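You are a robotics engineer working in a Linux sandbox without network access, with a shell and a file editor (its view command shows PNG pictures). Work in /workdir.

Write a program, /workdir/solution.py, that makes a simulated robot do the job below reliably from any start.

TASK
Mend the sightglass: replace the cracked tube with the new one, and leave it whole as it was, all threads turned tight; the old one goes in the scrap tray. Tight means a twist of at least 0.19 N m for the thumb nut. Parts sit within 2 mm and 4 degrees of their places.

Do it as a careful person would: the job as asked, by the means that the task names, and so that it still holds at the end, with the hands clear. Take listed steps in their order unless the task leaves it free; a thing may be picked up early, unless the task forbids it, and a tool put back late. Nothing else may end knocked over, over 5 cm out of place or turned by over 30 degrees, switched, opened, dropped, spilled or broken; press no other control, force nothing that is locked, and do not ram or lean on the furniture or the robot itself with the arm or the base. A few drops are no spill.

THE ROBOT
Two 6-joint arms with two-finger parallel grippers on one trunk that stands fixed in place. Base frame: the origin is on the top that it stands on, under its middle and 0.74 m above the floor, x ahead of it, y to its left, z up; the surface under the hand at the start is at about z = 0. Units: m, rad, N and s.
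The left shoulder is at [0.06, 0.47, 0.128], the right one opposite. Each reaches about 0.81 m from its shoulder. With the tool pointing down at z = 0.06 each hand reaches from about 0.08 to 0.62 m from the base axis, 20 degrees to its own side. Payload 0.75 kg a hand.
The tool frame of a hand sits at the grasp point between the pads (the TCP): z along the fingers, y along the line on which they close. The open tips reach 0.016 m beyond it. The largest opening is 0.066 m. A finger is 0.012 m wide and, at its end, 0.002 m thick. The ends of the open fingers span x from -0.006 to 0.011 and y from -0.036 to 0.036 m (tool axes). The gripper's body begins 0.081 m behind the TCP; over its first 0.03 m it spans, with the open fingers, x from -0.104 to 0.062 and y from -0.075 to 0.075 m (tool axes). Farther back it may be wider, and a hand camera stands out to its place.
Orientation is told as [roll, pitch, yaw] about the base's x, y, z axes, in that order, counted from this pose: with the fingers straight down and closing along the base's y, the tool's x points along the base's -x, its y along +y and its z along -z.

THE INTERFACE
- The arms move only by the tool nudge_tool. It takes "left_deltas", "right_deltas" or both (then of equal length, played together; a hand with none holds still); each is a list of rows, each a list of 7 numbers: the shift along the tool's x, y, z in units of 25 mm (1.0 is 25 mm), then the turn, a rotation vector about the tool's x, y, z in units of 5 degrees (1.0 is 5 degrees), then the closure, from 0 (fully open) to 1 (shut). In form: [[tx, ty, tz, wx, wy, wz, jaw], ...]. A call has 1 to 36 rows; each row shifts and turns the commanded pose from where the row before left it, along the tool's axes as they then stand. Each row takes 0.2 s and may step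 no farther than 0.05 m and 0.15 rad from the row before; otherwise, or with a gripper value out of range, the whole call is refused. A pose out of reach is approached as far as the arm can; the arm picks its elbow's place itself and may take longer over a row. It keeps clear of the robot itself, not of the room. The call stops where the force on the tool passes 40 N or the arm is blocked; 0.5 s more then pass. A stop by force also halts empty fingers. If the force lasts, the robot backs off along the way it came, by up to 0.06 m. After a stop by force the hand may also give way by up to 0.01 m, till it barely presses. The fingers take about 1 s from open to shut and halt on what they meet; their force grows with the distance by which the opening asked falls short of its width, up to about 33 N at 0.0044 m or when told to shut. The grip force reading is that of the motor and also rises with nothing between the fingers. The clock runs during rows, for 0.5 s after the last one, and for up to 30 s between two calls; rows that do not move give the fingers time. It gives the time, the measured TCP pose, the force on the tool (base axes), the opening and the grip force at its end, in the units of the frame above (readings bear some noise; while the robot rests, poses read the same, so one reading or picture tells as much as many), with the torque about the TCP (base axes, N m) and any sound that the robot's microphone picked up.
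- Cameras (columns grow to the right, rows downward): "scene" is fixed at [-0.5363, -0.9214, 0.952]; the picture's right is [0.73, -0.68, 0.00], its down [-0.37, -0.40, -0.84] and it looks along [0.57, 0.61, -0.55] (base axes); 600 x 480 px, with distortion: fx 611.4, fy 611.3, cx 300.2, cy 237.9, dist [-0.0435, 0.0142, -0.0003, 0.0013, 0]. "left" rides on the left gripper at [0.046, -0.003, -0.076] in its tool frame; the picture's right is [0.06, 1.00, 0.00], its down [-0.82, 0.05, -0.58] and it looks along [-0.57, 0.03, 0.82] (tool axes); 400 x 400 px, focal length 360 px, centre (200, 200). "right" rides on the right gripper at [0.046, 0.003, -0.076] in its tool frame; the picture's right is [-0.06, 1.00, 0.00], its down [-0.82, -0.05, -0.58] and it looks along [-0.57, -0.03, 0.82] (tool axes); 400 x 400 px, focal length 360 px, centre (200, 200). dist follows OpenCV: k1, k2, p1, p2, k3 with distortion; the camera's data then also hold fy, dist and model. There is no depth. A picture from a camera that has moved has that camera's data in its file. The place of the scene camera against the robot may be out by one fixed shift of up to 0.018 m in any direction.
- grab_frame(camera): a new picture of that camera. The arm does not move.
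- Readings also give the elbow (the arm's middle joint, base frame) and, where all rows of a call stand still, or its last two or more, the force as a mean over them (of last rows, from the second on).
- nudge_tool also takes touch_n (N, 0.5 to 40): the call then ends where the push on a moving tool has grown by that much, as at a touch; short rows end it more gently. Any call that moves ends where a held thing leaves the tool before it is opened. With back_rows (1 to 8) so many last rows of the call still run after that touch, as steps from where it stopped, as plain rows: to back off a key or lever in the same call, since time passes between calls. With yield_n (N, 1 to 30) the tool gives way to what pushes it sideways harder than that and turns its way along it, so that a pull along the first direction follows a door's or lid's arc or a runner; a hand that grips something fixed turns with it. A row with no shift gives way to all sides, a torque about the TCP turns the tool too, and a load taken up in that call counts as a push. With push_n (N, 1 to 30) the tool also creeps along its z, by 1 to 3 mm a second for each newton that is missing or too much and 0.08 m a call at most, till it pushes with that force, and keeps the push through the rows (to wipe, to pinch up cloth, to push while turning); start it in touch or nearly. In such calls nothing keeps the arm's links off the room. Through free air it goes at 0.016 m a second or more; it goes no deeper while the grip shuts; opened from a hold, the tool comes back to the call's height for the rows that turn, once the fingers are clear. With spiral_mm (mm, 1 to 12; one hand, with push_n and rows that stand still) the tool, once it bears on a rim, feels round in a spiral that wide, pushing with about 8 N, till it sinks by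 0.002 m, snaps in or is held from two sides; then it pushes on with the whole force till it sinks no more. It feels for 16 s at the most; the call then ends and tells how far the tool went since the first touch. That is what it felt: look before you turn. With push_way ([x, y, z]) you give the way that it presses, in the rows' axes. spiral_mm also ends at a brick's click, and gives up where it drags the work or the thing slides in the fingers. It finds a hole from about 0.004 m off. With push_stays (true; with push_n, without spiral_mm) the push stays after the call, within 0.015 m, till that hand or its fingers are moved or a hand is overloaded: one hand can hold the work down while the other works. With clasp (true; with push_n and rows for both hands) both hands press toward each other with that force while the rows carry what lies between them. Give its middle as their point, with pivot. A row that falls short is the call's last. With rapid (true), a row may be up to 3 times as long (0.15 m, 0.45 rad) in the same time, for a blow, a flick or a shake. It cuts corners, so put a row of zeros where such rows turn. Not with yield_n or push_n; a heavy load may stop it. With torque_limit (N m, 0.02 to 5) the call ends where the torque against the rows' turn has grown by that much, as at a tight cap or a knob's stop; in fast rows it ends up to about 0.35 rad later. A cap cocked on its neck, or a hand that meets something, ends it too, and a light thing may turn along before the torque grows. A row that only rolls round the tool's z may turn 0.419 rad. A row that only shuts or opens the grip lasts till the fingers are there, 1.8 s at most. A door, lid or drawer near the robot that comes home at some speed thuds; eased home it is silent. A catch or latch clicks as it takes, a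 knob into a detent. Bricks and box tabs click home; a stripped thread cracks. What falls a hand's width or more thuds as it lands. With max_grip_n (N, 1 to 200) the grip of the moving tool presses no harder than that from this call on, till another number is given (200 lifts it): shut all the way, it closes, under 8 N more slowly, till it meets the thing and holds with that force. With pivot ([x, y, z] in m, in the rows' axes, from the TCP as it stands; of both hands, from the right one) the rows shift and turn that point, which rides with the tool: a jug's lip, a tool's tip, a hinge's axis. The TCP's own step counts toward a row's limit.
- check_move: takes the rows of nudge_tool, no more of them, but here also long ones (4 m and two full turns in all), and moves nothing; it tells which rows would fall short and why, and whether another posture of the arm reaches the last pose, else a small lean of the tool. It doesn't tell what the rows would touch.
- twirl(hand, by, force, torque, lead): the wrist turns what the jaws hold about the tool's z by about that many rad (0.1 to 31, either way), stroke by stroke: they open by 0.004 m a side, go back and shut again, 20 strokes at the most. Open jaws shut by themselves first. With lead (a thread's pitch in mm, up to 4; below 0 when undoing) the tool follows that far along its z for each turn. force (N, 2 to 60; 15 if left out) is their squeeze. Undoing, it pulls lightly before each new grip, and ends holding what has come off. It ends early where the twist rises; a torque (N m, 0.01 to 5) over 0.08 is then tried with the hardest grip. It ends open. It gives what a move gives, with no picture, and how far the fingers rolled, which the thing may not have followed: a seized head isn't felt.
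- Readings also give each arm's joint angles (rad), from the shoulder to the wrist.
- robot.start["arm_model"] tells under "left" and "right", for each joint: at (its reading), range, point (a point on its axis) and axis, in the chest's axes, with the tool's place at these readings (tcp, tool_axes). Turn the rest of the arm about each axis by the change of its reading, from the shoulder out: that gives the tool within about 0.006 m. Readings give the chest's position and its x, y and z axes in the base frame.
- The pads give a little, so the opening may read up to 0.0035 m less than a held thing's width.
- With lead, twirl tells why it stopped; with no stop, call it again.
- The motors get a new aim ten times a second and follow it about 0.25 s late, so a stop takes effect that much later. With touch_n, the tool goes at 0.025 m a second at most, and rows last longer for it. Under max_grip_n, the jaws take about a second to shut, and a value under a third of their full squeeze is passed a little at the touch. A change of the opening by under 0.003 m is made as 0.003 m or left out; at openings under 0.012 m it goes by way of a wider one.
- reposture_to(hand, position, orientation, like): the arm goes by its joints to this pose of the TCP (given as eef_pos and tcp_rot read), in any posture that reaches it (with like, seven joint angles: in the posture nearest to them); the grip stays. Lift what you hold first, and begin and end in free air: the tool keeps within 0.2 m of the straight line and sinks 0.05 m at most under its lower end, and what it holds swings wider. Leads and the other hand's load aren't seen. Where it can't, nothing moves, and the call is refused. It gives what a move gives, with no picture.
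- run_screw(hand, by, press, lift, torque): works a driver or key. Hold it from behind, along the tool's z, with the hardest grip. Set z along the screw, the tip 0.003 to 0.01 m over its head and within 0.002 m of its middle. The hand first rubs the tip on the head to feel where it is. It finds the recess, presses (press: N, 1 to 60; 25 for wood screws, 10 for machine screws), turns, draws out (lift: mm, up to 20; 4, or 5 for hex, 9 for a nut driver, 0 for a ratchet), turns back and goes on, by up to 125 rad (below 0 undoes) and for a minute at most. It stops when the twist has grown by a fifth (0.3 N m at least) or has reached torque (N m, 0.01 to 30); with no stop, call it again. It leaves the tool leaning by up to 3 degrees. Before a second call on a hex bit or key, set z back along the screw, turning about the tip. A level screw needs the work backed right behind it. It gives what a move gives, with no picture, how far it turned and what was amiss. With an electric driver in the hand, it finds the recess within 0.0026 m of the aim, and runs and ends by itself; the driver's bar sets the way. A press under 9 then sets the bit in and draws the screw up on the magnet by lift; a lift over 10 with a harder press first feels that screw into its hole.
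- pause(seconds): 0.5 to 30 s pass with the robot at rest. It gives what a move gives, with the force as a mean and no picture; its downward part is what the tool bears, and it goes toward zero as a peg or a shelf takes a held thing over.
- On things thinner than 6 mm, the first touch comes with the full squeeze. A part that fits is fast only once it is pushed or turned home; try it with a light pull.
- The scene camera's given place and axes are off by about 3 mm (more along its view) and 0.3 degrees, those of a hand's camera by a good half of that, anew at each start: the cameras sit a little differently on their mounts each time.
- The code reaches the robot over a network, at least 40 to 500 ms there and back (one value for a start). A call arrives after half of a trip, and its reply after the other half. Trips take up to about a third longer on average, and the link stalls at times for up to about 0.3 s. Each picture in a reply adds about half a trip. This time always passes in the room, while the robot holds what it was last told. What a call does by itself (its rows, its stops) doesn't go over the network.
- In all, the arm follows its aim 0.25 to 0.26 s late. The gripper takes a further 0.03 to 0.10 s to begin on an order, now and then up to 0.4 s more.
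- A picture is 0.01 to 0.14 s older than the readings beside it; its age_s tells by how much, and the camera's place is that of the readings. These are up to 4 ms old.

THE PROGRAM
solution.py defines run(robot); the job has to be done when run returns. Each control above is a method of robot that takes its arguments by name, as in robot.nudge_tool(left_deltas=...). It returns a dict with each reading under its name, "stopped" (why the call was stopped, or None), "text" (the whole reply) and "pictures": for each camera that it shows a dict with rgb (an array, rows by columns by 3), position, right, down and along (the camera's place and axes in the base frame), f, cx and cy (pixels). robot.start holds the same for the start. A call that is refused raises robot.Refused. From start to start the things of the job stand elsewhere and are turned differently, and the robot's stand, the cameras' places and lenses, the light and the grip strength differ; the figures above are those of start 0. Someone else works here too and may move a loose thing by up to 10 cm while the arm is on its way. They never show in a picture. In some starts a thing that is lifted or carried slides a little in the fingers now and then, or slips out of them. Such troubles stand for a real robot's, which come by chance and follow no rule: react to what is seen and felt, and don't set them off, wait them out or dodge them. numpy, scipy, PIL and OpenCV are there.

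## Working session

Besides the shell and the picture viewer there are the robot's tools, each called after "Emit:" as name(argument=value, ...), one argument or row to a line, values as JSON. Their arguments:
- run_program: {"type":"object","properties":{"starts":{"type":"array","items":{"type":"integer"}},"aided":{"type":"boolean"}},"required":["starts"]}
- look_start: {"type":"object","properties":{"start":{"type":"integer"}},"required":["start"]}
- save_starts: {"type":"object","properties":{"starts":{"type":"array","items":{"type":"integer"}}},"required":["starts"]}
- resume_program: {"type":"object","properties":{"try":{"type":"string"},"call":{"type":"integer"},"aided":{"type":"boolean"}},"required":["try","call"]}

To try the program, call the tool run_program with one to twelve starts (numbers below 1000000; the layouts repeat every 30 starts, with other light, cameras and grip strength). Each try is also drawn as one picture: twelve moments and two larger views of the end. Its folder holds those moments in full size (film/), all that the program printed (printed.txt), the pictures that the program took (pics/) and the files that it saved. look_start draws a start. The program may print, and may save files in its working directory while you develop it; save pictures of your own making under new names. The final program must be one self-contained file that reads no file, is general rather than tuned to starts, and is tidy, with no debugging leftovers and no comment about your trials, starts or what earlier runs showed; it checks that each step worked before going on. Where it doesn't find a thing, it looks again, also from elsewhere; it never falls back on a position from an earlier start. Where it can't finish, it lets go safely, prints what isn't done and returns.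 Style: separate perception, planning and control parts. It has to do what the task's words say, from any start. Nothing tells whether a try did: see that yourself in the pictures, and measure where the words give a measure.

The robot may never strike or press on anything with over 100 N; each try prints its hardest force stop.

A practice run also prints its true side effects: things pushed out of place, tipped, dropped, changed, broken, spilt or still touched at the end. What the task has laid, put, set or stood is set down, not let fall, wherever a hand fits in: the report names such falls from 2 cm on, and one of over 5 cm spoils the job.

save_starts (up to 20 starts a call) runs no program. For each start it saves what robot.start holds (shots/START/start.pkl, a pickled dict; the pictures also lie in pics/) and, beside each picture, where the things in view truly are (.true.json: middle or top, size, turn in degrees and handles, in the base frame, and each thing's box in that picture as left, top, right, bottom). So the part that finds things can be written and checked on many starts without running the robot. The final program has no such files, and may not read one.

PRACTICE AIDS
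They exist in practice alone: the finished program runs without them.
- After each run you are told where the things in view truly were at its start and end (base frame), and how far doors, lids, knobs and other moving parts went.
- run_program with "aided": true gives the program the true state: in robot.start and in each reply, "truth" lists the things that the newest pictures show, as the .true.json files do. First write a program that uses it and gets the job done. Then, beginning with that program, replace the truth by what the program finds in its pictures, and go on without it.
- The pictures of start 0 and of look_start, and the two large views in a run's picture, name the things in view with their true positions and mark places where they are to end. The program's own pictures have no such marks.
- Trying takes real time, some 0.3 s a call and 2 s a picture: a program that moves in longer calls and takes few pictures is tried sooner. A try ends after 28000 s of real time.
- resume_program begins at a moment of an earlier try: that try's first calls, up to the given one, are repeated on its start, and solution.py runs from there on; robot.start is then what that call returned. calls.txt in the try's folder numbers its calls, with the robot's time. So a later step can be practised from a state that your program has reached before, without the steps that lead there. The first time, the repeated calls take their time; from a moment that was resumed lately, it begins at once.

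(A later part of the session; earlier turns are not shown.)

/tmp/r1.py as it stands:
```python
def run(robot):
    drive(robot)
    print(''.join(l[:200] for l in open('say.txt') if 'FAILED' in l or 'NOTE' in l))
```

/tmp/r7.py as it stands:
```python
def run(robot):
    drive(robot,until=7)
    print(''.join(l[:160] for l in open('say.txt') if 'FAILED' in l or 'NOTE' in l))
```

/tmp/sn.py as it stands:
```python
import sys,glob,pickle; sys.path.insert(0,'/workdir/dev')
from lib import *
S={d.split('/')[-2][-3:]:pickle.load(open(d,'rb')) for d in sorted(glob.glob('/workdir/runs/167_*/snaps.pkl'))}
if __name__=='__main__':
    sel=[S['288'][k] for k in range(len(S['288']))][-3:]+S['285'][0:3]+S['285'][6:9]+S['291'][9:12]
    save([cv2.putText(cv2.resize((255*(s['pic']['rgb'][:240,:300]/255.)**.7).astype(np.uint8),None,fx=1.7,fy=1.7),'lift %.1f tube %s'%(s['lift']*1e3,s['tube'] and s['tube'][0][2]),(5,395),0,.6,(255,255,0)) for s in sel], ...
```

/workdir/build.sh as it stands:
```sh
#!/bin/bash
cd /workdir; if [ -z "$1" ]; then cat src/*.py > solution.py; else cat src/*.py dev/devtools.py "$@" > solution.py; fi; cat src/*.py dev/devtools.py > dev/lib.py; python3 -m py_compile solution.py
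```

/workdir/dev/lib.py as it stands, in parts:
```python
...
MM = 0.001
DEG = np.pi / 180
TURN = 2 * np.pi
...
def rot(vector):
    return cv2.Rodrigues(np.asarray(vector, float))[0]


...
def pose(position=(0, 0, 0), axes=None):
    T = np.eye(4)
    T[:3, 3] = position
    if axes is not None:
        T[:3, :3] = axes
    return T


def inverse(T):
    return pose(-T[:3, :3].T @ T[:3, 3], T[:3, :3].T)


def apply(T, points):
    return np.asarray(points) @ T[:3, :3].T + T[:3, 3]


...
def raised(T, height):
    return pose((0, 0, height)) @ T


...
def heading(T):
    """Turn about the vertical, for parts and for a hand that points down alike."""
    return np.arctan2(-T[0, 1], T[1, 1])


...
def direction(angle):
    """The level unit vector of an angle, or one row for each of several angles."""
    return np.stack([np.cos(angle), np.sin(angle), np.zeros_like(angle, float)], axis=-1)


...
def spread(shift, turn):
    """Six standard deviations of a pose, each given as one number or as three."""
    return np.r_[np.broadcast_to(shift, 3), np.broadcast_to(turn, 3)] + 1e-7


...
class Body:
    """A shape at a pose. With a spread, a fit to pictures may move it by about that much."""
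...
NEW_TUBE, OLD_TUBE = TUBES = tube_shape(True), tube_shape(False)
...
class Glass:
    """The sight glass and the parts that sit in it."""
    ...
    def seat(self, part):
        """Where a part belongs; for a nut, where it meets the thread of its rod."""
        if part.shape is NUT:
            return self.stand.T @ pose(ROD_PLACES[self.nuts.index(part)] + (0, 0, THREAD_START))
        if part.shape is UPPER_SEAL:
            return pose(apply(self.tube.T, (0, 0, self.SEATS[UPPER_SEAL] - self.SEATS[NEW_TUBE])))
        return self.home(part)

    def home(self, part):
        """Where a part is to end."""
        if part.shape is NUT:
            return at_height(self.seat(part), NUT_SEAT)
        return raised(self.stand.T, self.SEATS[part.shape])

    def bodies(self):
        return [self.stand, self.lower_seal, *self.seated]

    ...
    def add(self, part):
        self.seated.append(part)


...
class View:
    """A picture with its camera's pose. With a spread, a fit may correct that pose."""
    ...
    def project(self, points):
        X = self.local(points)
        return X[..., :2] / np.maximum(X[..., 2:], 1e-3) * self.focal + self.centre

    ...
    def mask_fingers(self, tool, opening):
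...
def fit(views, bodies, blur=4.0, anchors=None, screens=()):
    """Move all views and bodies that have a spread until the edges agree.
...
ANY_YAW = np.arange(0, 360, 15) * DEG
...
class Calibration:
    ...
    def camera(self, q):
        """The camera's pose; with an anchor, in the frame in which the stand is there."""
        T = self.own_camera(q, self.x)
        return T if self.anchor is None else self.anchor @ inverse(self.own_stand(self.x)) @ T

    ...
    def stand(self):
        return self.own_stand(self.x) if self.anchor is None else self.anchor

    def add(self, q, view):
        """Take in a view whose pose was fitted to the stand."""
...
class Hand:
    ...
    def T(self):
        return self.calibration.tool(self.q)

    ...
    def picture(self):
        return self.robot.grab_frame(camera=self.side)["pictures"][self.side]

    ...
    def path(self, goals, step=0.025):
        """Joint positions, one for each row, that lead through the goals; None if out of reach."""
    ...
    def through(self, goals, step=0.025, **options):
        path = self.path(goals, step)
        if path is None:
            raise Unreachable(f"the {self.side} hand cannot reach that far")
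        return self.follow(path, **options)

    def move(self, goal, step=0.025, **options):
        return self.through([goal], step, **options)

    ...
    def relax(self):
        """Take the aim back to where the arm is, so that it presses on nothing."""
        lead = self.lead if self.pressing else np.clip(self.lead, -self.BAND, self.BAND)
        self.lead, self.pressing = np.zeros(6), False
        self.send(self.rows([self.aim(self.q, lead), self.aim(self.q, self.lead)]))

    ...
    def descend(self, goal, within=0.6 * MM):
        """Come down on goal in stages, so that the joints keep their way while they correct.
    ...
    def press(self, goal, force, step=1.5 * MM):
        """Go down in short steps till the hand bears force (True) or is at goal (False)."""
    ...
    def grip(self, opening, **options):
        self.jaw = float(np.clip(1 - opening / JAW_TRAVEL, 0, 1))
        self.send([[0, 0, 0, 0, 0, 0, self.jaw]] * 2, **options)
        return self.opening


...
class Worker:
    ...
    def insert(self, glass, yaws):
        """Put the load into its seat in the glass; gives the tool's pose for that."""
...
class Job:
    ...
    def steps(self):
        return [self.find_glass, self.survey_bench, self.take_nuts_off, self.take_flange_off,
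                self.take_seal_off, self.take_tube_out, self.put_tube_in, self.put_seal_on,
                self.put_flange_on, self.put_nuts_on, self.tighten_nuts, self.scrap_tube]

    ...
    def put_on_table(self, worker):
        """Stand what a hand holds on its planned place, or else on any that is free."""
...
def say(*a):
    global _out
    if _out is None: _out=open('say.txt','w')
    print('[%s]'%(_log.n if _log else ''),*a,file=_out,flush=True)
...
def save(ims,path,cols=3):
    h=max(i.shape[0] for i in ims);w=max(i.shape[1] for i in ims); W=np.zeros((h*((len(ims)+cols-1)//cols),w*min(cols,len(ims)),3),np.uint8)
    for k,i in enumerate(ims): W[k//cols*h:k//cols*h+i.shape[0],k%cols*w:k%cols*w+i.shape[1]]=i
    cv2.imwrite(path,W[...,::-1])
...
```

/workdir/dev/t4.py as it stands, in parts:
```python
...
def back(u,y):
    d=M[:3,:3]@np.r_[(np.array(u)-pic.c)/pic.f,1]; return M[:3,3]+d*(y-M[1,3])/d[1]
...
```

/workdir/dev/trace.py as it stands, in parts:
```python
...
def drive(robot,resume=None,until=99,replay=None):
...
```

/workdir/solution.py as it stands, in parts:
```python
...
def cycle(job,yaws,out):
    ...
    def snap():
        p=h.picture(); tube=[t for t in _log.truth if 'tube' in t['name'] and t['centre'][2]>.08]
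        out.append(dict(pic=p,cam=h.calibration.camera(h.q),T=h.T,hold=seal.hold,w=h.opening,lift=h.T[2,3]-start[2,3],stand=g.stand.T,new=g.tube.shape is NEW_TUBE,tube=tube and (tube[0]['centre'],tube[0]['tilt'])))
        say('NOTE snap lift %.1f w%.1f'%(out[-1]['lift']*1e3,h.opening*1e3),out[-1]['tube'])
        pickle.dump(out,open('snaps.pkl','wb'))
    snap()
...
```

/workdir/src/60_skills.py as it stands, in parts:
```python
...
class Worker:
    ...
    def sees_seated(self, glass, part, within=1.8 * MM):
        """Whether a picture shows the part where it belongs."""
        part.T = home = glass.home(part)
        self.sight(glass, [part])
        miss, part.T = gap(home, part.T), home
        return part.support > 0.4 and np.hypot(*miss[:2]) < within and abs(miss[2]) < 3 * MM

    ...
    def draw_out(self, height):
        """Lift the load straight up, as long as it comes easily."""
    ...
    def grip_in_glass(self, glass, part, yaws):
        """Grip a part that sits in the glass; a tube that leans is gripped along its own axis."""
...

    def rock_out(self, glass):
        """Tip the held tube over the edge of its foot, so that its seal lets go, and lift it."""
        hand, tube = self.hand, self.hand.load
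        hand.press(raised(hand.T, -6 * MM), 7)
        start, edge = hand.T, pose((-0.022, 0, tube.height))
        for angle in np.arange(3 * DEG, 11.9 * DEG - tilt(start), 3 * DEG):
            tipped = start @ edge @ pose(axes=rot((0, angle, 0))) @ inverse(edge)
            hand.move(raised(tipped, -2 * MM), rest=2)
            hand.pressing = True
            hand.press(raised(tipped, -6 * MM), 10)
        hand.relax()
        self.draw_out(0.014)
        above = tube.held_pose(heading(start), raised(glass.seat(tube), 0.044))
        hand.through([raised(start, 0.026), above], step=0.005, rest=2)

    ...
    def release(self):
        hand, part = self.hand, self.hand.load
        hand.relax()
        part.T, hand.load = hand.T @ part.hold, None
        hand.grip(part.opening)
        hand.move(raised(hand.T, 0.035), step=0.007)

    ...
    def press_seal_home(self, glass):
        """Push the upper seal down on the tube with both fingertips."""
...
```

```bash
cd /workdir && ./build.sh && cat > /tmp/q3.py <<'E'
import sys; sys.path.insert(0,'/tmp')
from sn import *
for k,v in S.items():
    for i in range(0,len(v)-2,3):
      a=v[i]; res=[]
      for c in v[i+1:i+3]:
        z=[s['tube'][0][2] for s in (a,c)]
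        g=Glass(c['stand'],NEW_TUBE if c['new'] else OLD_TUBE); seal=g.upper_seal
        g.seated=[]
        view=View(c['pic'],c['cam'],spread(0.7*MM,0.15*DEG)); view.mask_fingers(c['T'],c['w'])
        seal.T=c['T']@c['hold']
        fit([view],g.bodies(),5.0,screens=[seal,g.tube]); view.spread=None
        seal.T=view.T@inverse(c['cam'])@seal.T
        sup=[]
        for rise in (0,c['lift']):
            b=Body(g.tube.shape,raised(g.tube.T,rise),spread(MM,(.7*DEG,.7*DEG,0)))
            fit([view],[b],3.0,screens=[seal,*g.bodies()]); sup.append((b.support,b.points))
        res.append('lift %4.1f stay %.2f/%3d come %.2f/%3d  %+.2f'%(c['lift']*1e3,*sup[0],*sup[1],sup[1][0]-sup[0][0]))
      print(k,i//3,'new' if a['new'] else 'old',' || '.join(res),'LIFTED' if z[1]-z[0]>.003 else '')
E
python3 /tmp/q3.py
```

```text
276 0 old lift  5.3 stay 0.82/ 42 come 0.84/ 58  +0.02 || lift 11.6 stay 0.83/ 59 come 0.83/ 66  +0.00 
276 1 old lift  5.8 stay 0.80/ 47 come 0.79/ 49  -0.01 || lift 10.7 stay 0.79/ 54 come 0.81/ 64  +0.02 
276 2 new lift  5.4 stay 0.74/128 come 0.75/128  +0.02 || lift  9.0 stay 0.40/187 come 0.69/146  +0.29 LIFTED
276 3 new lift  7.1 stay 0.79/134 come 0.77/137  -0.03 || lift  9.7 stay 0.78/155 come 0.58/176  -0.20 
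285 0 old lift  5.2 stay 0.83/ 55 come 0.86/ 51  +0.03 || lift 10.9 stay 0.79/ 66 come 0.85/ 49  +0.06 
285 1 old lift  5.4 stay 0.82/ 54 come 0.83/ 52  +0.01 || lift  9.9 stay 0.83/ 61 come 0.86/ 54  +0.03 
285 2 new lift  6.4 stay 0.76/128 come 0.78/127  +0.02 || lift 11.3 stay 0.75/161 come 0.50/132  -0.25 
285 3 new lift  6.8 stay 0.74/159 come 0.73/150  -0.01 || lift 11.6 stay 0.77/170 come 0.50/200  -0.26 
286 0 old lift  7.7 stay 0.82/ 55 come 0.84/ 60  +0.03 || lift 11.3 stay 0.83/ 60 come 0.82/ 56  -0.02 
286 1 old lift  7.0 stay 0.72/ 51 come 0.76/ 57  +0.04 || lift 10.9 stay 0.62/ 60 come 0.70/ 48  +0.09 LIFTED
286 2 new lift  4.8 stay 0.70/122 come 0.73/121  +0.03 || lift 10.4 stay 0.46/129 come 0.74/140  +0.28 LIFTED
286 3 new lift  7.1 stay 0.48/137 come 0.77/147  +0.29 || lift 10.5 stay 0.47/192 come 0.76/147  +0.30 LIFTED
287 0 old lift  6.4 stay 0.70/ 55 come 0.79/ 50  +0.08 || lift 10.2 stay 0.81/ 49 come 0.74/ 51  -0.07 
287 1 old lift  5.6 stay 0.80/ 49 come 0.84/ 44  +0.05 || lift 11.4 stay 0.74/ 55 come 0.80/ 43  +0.06 LIFTED
287 2 new lift  6.4 stay 0.73/125 come 0.70/131  -0.03 || lift  9.2 stay 0.70/143 come 0.46/161  -0.24 
287 3 new lift  6.3 stay 0.78/147 come 0.76/139  -0.02 || lift  9.4 stay 0.78/138 come 0.63/130  -0.15 
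288 0 old lift  6.8 stay 0.82/ 53 come 0.83/ 62  +0.01 || lift 11.5 stay 0.84/ 69 come 0.83/ 64  -0.01 
288 1 old lift  7.1 stay 0.67/ 71 come 0.68/ 77  +0.01 || lift 10.4 stay 0.67/ 68 come 0.59/ 63  -0.08 LIFTED
289 0 old lift  6.3 stay 0.84/ 48 come 0.85/ 60  +0.01 || lift 10.9 stay 0.85/ 52 come 0.86/ 50  +0.01 
289 1 old lift  6.1 stay 0.60/ 48 come 0.70/ 45  +0.10 || lift 10.2 stay 0.62/ 55 come 0.68/ 46  +0.06 LIFTED
289 2 new lift  5.3 stay 0.74/139 come 0.76/138  +0.02 || lift  9.9 stay 0.46/155 come 0.76/157  +0.30 LIFTED
289 3 new lift  7.0 stay 0.73/150 come 0.76/152  +0.03 || lift 11.4 stay 0.47/197 come 0.78/149  +0.31 LIFTED
290 0 old lift  5.9 stay 0.85/ 40 come 0.85/ 41  +0.00 || lift 10.5 stay 0.84/ 59 come 0.84/ 46  +0.00 
290 1 old lift  6.9 stay 0.81/ 53 come 0.76/ 48  -0.05 || lift 10.9 stay 0.81/ 57 come 0.77/ 56  -0.04 
290 2 new lift  6.4 stay 0.78/137 come 0.77/133  -0.01 || lift 10.5 stay 0.75/168 come 0.55/189  -0.20 
290 3 new lift  6.8 stay 0.70/142 come 0.66/146  -0.05 || lift 11.3 stay 0.73/162 come 0.53/134  -0.20 
291 0 old lift  6.9 stay 0.81/ 52 come 0.84/ 60  +0.03 || lift 11.7 stay 0.82/ 51 come 0.83/ 58  +0.01 
291 1 old lift  6.6 stay 0.84/ 47 come 0.85/ 50  +0.01 || lift 10.3 stay 0.83/ 53 come 0.84/ 53  +0.01 
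291 2 new lift  6.2 stay 0.71/143 come 0.75/145  +0.04 || lift  9.9 stay 0.48/200 come 0.76/145  +0.27 LIFTED
291 3 new lift  7.3 stay 0.49/189 come 0.76/152  +0.27 || lift 11.3 stay 0.45/179 come 0.75/152  +0.29 LIFTED
292 0 old lift  7.6 stay 0.82/ 63 come 0.82/ 62  -0.00 || lift 10.7 stay 0.83/ 68 come 0.73/ 67  -0.10 
292 1 old lift  8.3 stay 0.80/ 65 come 0.77/ 67  -0.04 || lift 12.0 stay 0.83/ 63 come 0.79/ 61  -0.04 
292 2 new lift  6.5 stay 0.49/122 come 0.75/142  +0.27 || lift 11.0 stay 0.43/172 come 0.72/142  +0.29 LIFTED
292 3 new lift  5.3 stay 0.56/134 come 0.76/138  +0.20 || lift 11.0 stay 0.46/144 come 0.75/154  +0.30 LIFTED
293 0 old lift  7.9 stay 0.82/ 58 come 0.83/ 61  +0.01 || lift 10.1 stay 0.85/ 61 come 0.77/ 66  -0.08 
293 1 old lift  6.9 stay 0.82/ 66 come 0.78/ 69  -0.03 || lift 11.1 stay 0.82/ 67 come 0.78/ 67  -0.04 
293 2 new lift  8.6 stay 0.43/185 come 0.75/141  +0.32 || lift 10.8 stay 0.44/179 come 0.76/140  +0.32 LIFTED
293 3 new lift  6.3 stay 0.78/141 come 0.77/149  -0.01 || lift 11.3 stay 0.76/167 come 0.46/192  -0.30 
```

```bash
cd /workdir && cat > /tmp/q4.py <<'E'
import sys; sys.path.insert(0,'/tmp')
from sn import *
ims=[]
for k,v in S.items():
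    for i in range(0,min(6,len(v)-2),3):
        a,b,c=v[i:i+3]
        z=[s['tube'][0][2] for s in (a,c)]
        view=View(c['pic'],c['cam']); view.mask_fingers(c['T'],c['w'])
        T=c['T']@c['hold']
        im=(255*(c['pic']['rgb']/255.)**.7).astype(np.uint8)
        im=cv2.resize(im[:260,:300],None,fx=1.3,fy=1.3)
        ring=apply(T,0.0179*direction(np.arange(0,360,10)*DEG)+(0,0,.008))
        for p in view.project(ring): cv2.circle(im,tuple(np.round((p+.5)*1.3).astype(int).tolist()),1,(0,255,0),-1)
        cv2.putText(im,'%s %.1f %s'%(k,c['lift']*1e3,'LIFTED' if z[1]-z[0]>.003 else ''),(5,330),0,.6,(255,255,0))
        ims.append(im)
save(ims,'/tmp/o.png',5)
E
python3 /tmp/q4.py
```

```text
(no output)
```

View /tmp/o.png

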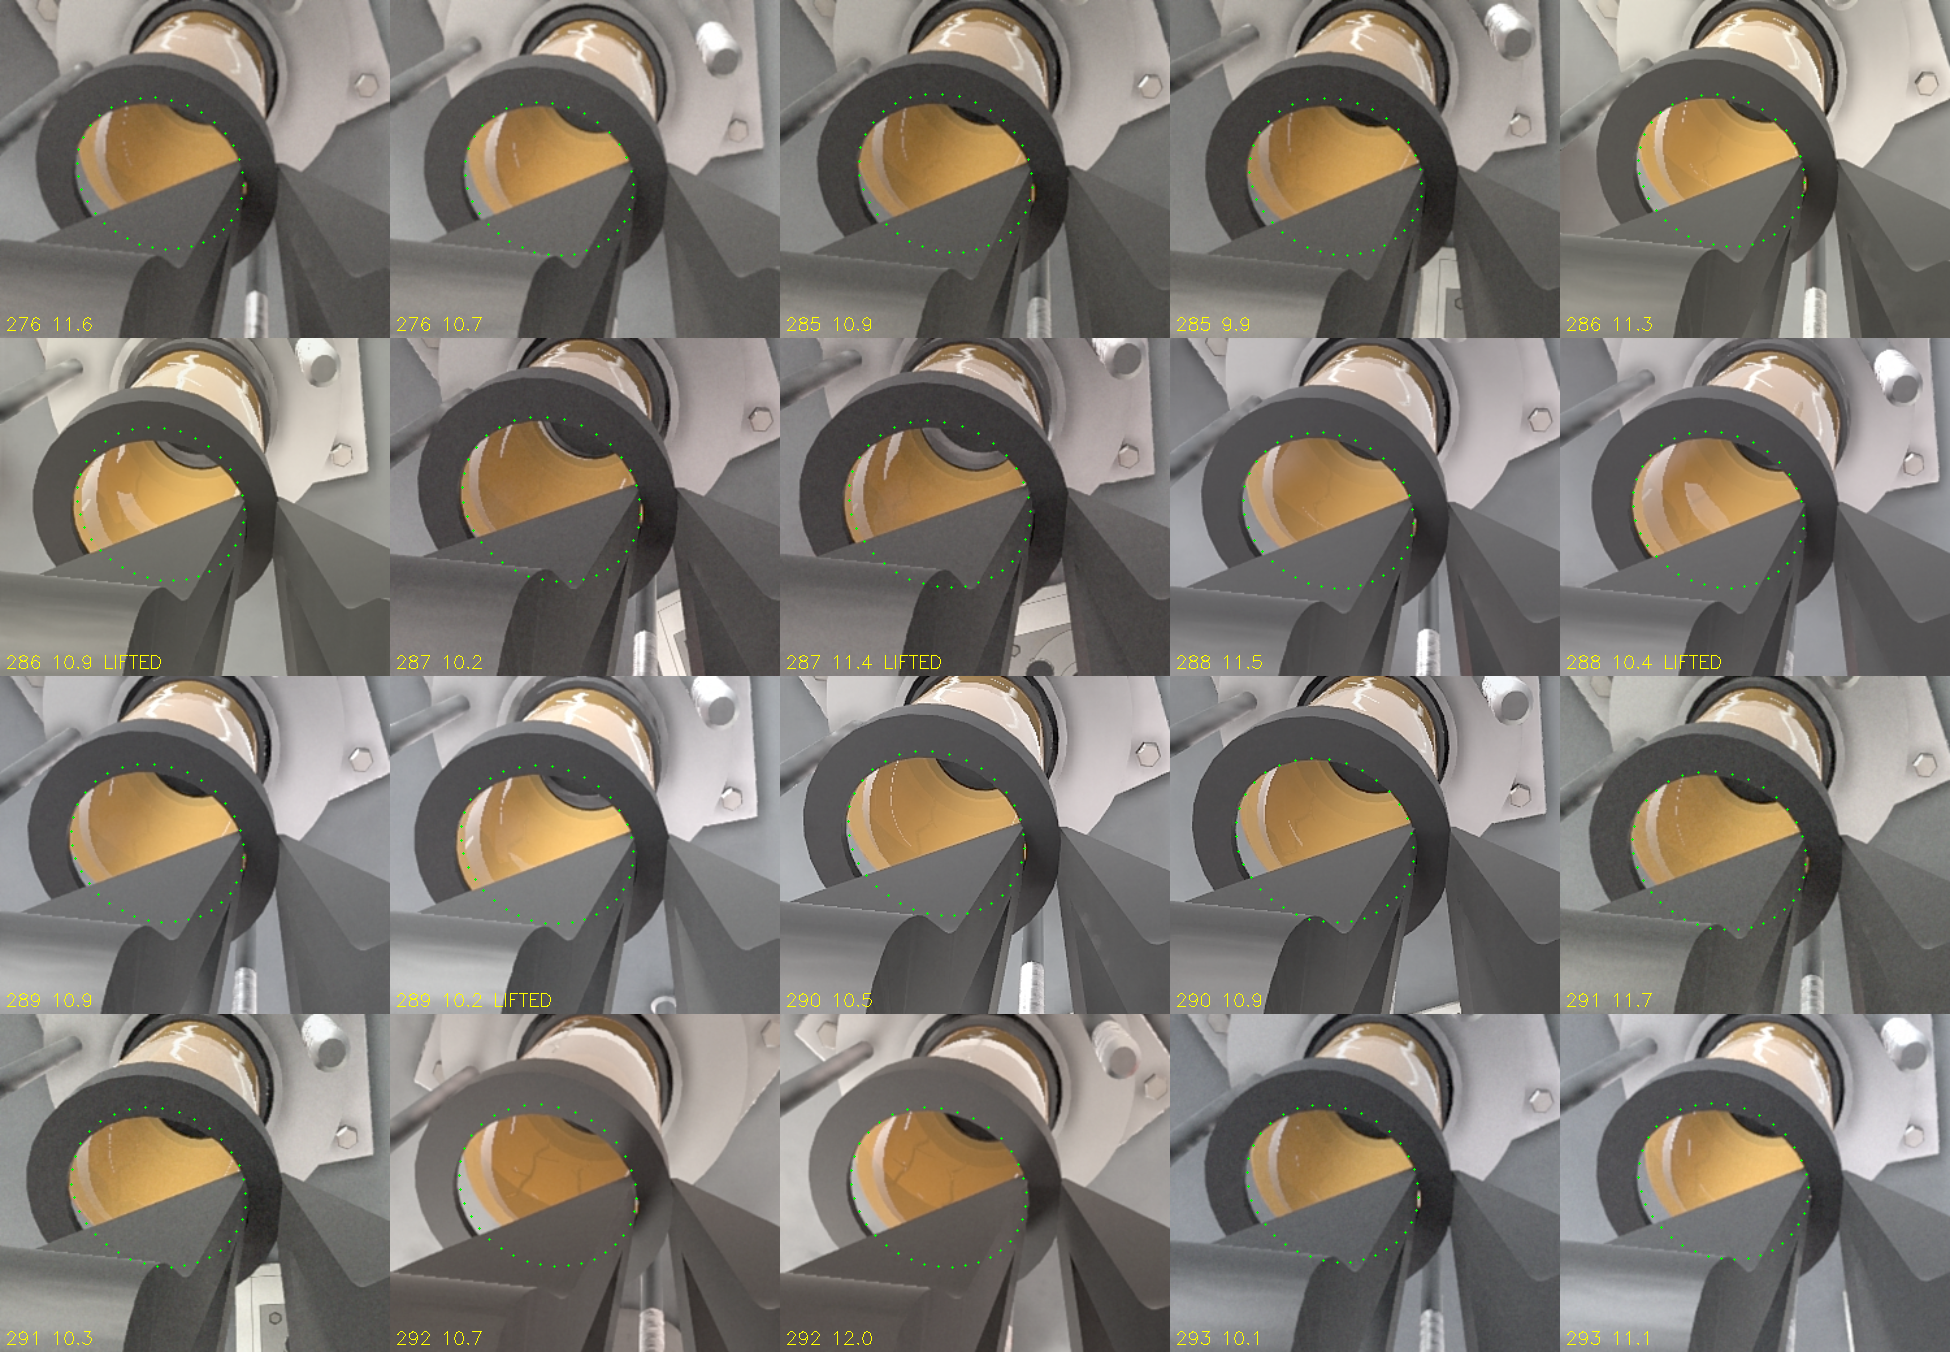

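```bash
cd /workdir && cat dev/trace.py dev/devtools.py /tmp/r1.py /tmp/r7.py | head -190
```

```text
# ---- tracing wrappers (dev only)
_fit=fit; _nfit=[0]; SAVE=True
def fit(views,bodies,blur=4.0,anchors=None,screens=()):
    before={i:(anchors or {}).get(i,i.T) for i in [*views,*bodies] if i.spread is not None}
    _fit(views,bodies,blur,anchors,screens)
    if _log is None: return
    import inspect
    say('  fit',inspect.stack()[1].function,' '.join('%s:%.2f/%d'%(getattr(b,'name','b')[:7].replace(' ','_'),b.support,b.points) for b in bodies if b.points),*[('view' if isinstance(i,View) else 'body')+str(gap(T,i.T)*np.r_[[1e3]*3,[1/DEG]*3]) for i,T in before.items()])
    if SAVE:
        _nfit[0]+=1; os.makedirs('fits',exist_ok=True)
        im=cv2.resize(views[0].rgb,None,fx=1.25,fy=1.25,interpolation=cv2.INTER_CUBIC); im=(255*(im/255.)**0.7).astype(np.uint8)
        for b in bodies:
            o=Outline(views[0],b,[*bodies,*screens])
            if not len(o.own): continue
            o.search(5)
            for u,k in zip(o.pixels,o.match(1.0)[1]): cv2.circle(im,tuple(np.round((u+.5)*1.25-.5).astype(int).tolist()),1,(0,255,0) if k>.5 else (255,0,0),-1)
        cv2.putText(im,'%d %s'%(_log.n,inspect.stack()[1].function),(5,15),0,0.5,(255,255,0))
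        cv2.imwrite('fits/%04d_%03d.jpg'%(_log.n,_nfit[0]),im[...,::-1])
_send=Hand.send
def _traced_send(self,rows,**o):
    ok=_send(self,rows,**o); r=self.reply
    e=[x for x in extra(r) if x.strip() and not x.startswith(('stopped in row','stops so far'))]
    if e or (r['stopped'] and 'torque grew' not in r['stopped']): say('  !!',r['stopped'] or '',e)
    return ok
Hand.send=_traced_send
def _wrap(cls,name,fmt=None):
    f=getattr(cls,name)
    def g(self,*a,**k):
        r=f(self,*a,**k)
        if _log is not None:
            h=self if isinstance(self,Hand) else self.hand
            part=[x.name for x in a if isinstance(x,Part)]
            goal=[x for x in a if isinstance(x,np.ndarray) and x.shape==(4,4)]
            say(name,part or '', r if isinstance(r,(bool,float,np.bool_)) else '','t%.0f'%h.reply['t'],'p',h.T[:3,3]*1e3,'yaw%.0f'%(heading(h.T)/DEG),('miss %s'%(gap(goal[0],h.T)*np.r_[[1e3]*3,[1/DEG]*3])) if goal and cls is Hand else '','w%.1f'%(h.opening*1e3),'Fz%.0f'%h.reading('contact_force')[2],'Tz%.2f'%h.reading('ft_torque')[2],tr(h.load or (a[0] if a and isinstance(a[0],Part) else None),h))
        return r
    setattr(cls,name,g)
def tr(part,h):
    if part is None or not _log.truth: return ''
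    c=(h.T@part.hold if h.load is part else part.T)[:3,3]; nm=part.name.replace('upper ','rubber ').replace('lower ','rubber ')
    L=[t for t in _log.truth if t['name']==nm and 'centre' in t]
    if not L: return ''
    t=min(L,key=lambda t:np.linalg.norm(t['centre']-c)); return 'TRUE %s foot %s tilt %s'%(t['centre'][:2],t['foot_top_z'][0],t['tilt'])
for n in ('descend','press'): _wrap(Hand,n)
for n in ('grasp','draw_out','release','screw_on','press_seal_home','tighten','unscrew','locate','insert','set_down'): _wrap(Worker,n)
def drive(robot,resume=None,until=99,replay=None):
    global _log
    robot=_log=Log(robot,replay)
    if resume: job,k0=restore(robot,*resume)
    else: job,k0=Job(robot),0
    for k,step in enumerate(job.steps()):
        if k0<=k<=until:
            say('=====',step.__name__)
            try: step()
            except Exception as e:
                import traceback; say('FAILED',repr(e),' < '.join('%s:%d'%(f.name,f.lineno) for f in traceback.extract_tb(e.__traceback__)[::-1] if f.name not in('g','_traced_send'))); return job
            checkpoint(robot,(job,k+1),step.__name__)
    return job

_fh=find_hold
def find_hold(view,part):
    T=_fh(view,part); g=gap(part.hold,T)*np.r_[[1e3]*3,[1/DEG]*3]
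    say('  hold',part.name,g,'NOTE slid' if abs(g[:3]).max()>4 or abs(g[3:5]).max()>3 else ''); return T
_fl=find_large
def find_large(views,shape,*a):
    b=_fl(views,shape,*a); say('  large',shape is TRAY,b and (round(b.support,2),b.T[:2,3],round(heading(b.T)/DEG)),'' if b and b.support>.55 else 'NOTE weak'); return b
_sc=seal_clings
def seal_clings(view,tube):
    c=_sc(view,tube)
    if c: say('NOTE cling')
    return c
_tr=Worker.back_off
def _trace(self,part):
    say('NOTE dropped',part.name,(self.hand.T@part.hold)[:3,3]*1e3,[(t['centre'],t['tilt']) for t in _log.truth or [] if t['name'][-4:]==part.name[-4:]]); _tr(self,part)
Worker.back_off=_trace
_og=Worker.sees_on_glass
def _ong(self,glass,part):
    r=_og(self,glass,part); say('NOTE on glass',r,part.T[:3,3]*1e3,'tilt',tilt(part.T)/DEG); return r
Worker.sees_on_glass=_ong
_ha=holds_amber
def holds_amber(view,tray):
    r=_ha(view,tray); say('amber',r,[apply(inverse(tray.T),p)[:2]*1e3 for p in coloured_places(view,AMBER,0.035,width=0.025)]); return r
_ro=Bench.rule_out
def _rule(self,spot): say('  ruled out',spot[:2,3]); _ro(self,spot)
Bench.rule_out=_rule
_sk=Worker.seek
def _seek(self,part):
    b=part.T[:3,3]; _sk(self,part); say('NOTE' if np.linalg.norm(b-part.T[:3,3])>.02 else '','seek',part.name,b*1e3,part.T[:3,3]*1e3)
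Worker.seek=_seek
_ft=Worker.feels_tight
def _feels(self):
    r=_ft(self); say('   felt',r,self.hand.reading('ft_torque')[2]); return r
Worker.feels_tight=_feels

_ss=Worker.sees_seated
def _sees(self,glass,part,*a):
    r=_ss(self,glass,part,*a); say('' if r else 'NOTE','seated',part.name,r,'%.2f'%part.support,tr(part,self.hand)); return r
Worker.sees_seated=_sees

_sis=seat_is_empty
def seat_ratio(view,seal,tube):
    eye=apply(inverse(seal.T),view.T[:3,3]); front=np.arctan2(eye[1],eye[0])
    arc,flanks=(direction(front+np.array(a)*DEG) for a in (range(-44,45,4),(-100,-90,-80,80,90,100)))
    rings=[apply(seal.T,r*arc+(0,0,0.003)) for r in (0.0205,0.022,0.0235)]; rings=[g[in_sight(view,g,[tube])] for g in rings]
    return np.round([view.shade(g)/view.shade(apply(seal.T,0.042*flanks)) if len(g)>2 else -1 for g in rings],2)
def seat_is_empty(view,seal,tube):
    r=_sis(view,seal,tube); say('NOTE' if r else '','empty',r,seat_ratio(view,seal,tube)); return r

def dense_hand(w):
    tip=np.linspace((8,0,16),(-2,0,16),6); root=np.linspace((25,0,-81),(-36,0,-81),6); P=[]
    for f in (0,.5,1):
        P.append(np.linspace(tip+(0,3*f,0),root+(0,45*f,0),26).reshape(-1,3)*MM+(0,w/2,0))
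    P=np.concatenate(P)
    return np.concatenate([P,P*(1,-1,1),grid((-0.021,0,-0.081),(0.083,0.075),0.0075),grid((-0.025,0,-0.115),(0.105,0.075),0.015)])
_fo=Hand.follow
def _follow(self,path,*a,**k):
    import inspect
    f=inspect.stack()[1]
    if f.function=='travel' and _log is not None:
        bench=f.frame.f_locals['self'].bench; Q=[self.q,*path]; w0=self.opening; w1=w0 if self.load else (1-self.jaw)*JAW_TRAVEL; c=[]
        for i in range(2*len(path)+1):
            T=self.calibration.tool((Q[i//2]+Q[(i+1)//2])/2); H=dense_hand(w0+(w1-w0)*min(1,i/10))
            if self.load: H=np.r_[H,apply(self.load.hold,self.load.shape.hull())]
            c.append(bench.clearance(apply(T,H),self.load))
        c=np.array(c)*1e3
        if c.min()<min(7,c[0]-1.5,c[-1]-1.5): say('NOTE near miss %.0f at %d/%d ends %.0f %.0f'%(c.min(),c.argmin(),len(c),c[0],c[-1]),inspect.stack()[2].function)
    return _fo(self,path,*a,**k)
Hand.follow=_follow

_sg=Worker.sight
def _sight(self,glass,loose=(),picture=None):
    r=_sg(self,glass,loose,picture)
    import inspect
    if inspect.stack()[1].function in ('centre_tube','_ss','sees_seated'):
        p=loose[-1]; say('CENTRE',inspect.stack()[1].function,p.name,gap(glass.stand.T,p.T)[:3]*1e3,'%.2f/%d'%(p.support,p.points),'handz %.1f'%(self.hand.T[2,3]*1e3),'Fz%.0f'%self.hand.force[2],tr(p,self.hand))
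    return r
Worker.sight=_sight

_ws=wears_seal
def wears_seal(view,tube):
    r=_ws(view,tube); say('NOTE' if r else '','wears',r); return r
_fle=find_leaning
def find_leaning(view,tube,screens):
    b=_fle(view,tube,screens); say('NOTE leaning',b and (tilt(b.T)/DEG,b.support),tube.support); return b


# ---------------- dev tools ----------------
import pickle, json, sys, os, time
np.set_printoptions(precision=2, suppress=True, linewidth=220)
class Log:
    def __init__(s,robot,replay=None):
        s._r=robot; s.start=robot.start; s.Refused=robot.Refused; s.n=0; s.t=0; s.old=[]
        if replay:
            L=readlog('/workdir/runs/'+replay[0]); s.start=L[0][2]; s.old=L[1:replay[1]+1]
        s.truth=s.start.get('truth')
        s._f=open('log.pkl','wb'); s.note('start',{},s.start)
    def note(s,name,k,r):
        pickle.dump((name,k,r),s._f); s._f.flush()
    def __getattr__(s,name):
        def f(**k):
            if s.n<len(s.old):
                n0,k0,r=s.old[s.n]
                if n0!=name: raise RuntimeError('replay differs at %d: %s %s'%(s.n+1,n0,name))
            else:
                try: r=getattr(s._r,name)(**k)
                except s.Refused as e: r=dict(refused=str(e))
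            s.n+=1; s.note(name,k,r)
            if 'refused' in r: raise s.Refused(r['refused'])
            s.truth=r.get('truth',s.truth); s.t=r.get('t',s.t); return r
        return f
def readlog(d):
    f=open(d+'/log.pkl','rb'); o=[]
    while True:
        try: o.append(pickle.load(f))
        except EOFError: return o
_out=None; _log=None
def say(*a):
    global _out
    if _out is None: _out=open('say.txt','w')
    print('[%s]'%(_log.n if _log else ''),*a,file=_out,flush=True)
def extra(r): return [l for l in r['text'].split('\n') if not l.startswith(('left_','right_','t:','chest','left joints','right joints'))]
def show(h,tag='',goal=None):
    r=h.reply; T=h.T
    say(tag,'t',r['t'],'p',T[:3,3]*1e3,'yaw %.1f tilt %.1f'%(heading(T)/DEG,tilt(T)/DEG),'' if goal is None else 'miss %s'%(gap(goal,T)*np.r_[[1e3]*3,[1/DEG]*3]),'w',h.opening,'g',h.reading('grasp_force'),'F',h.reading('contact_force'),'T',h.reading('ft_torque'),r['stopped'] or '',extra(r) or '')
def truths(log,names=('nut','flange','seal','tube')):
    return '; '.join('%s %s y%s t%s'%(t['name'],t['centre'],t['yaw'],t['tilt']) for t in log.truth if any(n in t['name'] for n in names) and 'centre' in t)
def overlay(view,bodies,sc=1.5):
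    im=cv2.resize(view.rgb,None,fx=sc,fy=sc,interpolation=cv2.INTER_CUBIC); im=(255*(im/255.)**0.7).astype(np.uint8)
    for b in bodies:
        o=Outline(view,b,bodies)
```

```bash
cd /workdir && python3 - <<'E'
import re
p='src/60_skills.py'; s=open(p).read()
s=s.replace('''    def rock_out(self, glass):
''','''    def wobble_off(self):
        """Work the held seal up with a wobble, under which a tube that clings to it sinks back."""
        start, middle = self.hand.T, self.hand.load.hold @ pose((0, 0, 0.005))
        leans = [4 * DEG * direction(k * TURN / 4) for k in range(20)] + [np.zeros(3)]
        self.hand.through([raised(start, k * 0.5 * MM) @ middle @ pose(axes=rot(lean))
                           @ inverse(middle) for k, lean in enumerate(leans)], rest=2)

    def put_back(self, grip):
        """Lower the load to where it was gripped, feeling round for its seat."""
        hand = self.hand
        for nudge in self.NUDGES:
            goal = pose((*nudge * 2 * MM, 0)) @ grip
            hand.descend(raised(goal, 0.011))
            hand.press(raised(goal, -3 * MM), 5)
            if hand.T[2, 3] < grip[2, 3] + 2.5 * MM:
                return

    def rock_out(self, glass):
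''')
open(p,'w').write(s)
E
cat > /tmp/e6.py <<'E'
def cycle(job,yaws,out,wobble,tag):
    w=job.left; h=w.hand; g=job.glass; seal=g.upper_seal
    w.grip_in_glass(g,seal,yaws); start=h.T; w0=h.opening
    def snap(mode):
        p=h.picture(); tube=[t for t in _log.truth if 'tube' in t['name'] and t['centre'][2]>.08]
        out.append(dict(pic=p,cam=h.calibration.camera(h.q),T=h.T,hold=seal.hold,w=h.opening,lift=h.T[2,3]-start[2,3],stand=g.stand.T,tubeT=g.tube.T,new=g.tube.shape is NEW_TUBE,tube=tube and (tube[0]['centre'],tube[0]['tilt']),mode=mode))
        pickle.dump(out,open('snaps.pkl','wb'))
        return tube[0]['centre'][2]>.104 if tube else None, tube and (tube[0]['centre'][2],tube[0]['tilt'])
    res=[]
    for mode in ([1,1] if wobble else [0,1,1]):
        if mode: w.wobble_off()
        else:
            for z in (3,6.5,10): h.move(raised(start,z*MM),rest=2)
        h.move(raised(start,13.5*MM),rest=2); snap(mode)
        for z in (17,20.5): h.move(raised(start,z*MM),rest=2)
        came,info=snap(mode); res.append(('wob' if mode else 'plain',came,info))
        if not came: break
        n=_log.n; w.put_back(start); res.append('back %.1f/%d'%((h.T[2,3]-start[2,3])*1e3,_log.n-n)); h.relax()
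    say('RES',tag,'w%.1f'%(w0*1e3),*res)
    if not came:
        h.move(raised(start,0.03),rest=2); w.insert(g,[heading(start)])
    w.release(); g.add(seal)
    if seal.T[2,3]>g.home(seal)[2,3]+2.5*MM: w.press_seal_home(g)
    w.sees_seated(g,seal)
def run(robot):
    global SAVE
    SAVE=False
    job=drive(robot,until=3); out=[]
    try:
        for k,wob in ((0,1),(1,0),(1,1),(1,0)): cycle(job,ANY_YAW[k::2],out,wob,'old')
        w=job.left; h=w.hand; g=job.glass
        def take():
            w.grip_in_glass(g,g.upper_seal,ANY_YAW[::2]); s=h.T; w.wobble_off(); w.draw_out(0.011); h.picture()
            tube=[t for t in _log.truth if 'tube' in t['name'] and t['centre'][2]>.08]; say('RES final',tube and tube[0]['centre'][2])
        take(); job.put_on_table(w)
        for s in job.steps()[5:8]: say('=====',s.__name__); s()
        for wob in (0,1,0): cycle(job,ANY_YAW[::2],out,wob,'new')
    except Exception as e: say('FAILED',repr(e))
    print(''.join(l[:170] for l in open('say.txt') if 'FAILED' in l or 'RES' in l or ('NOTE' in l and 'seek' not in l)))
E
./build.sh dev/trace.py /tmp/e6.py
```

```text
(no output)
```

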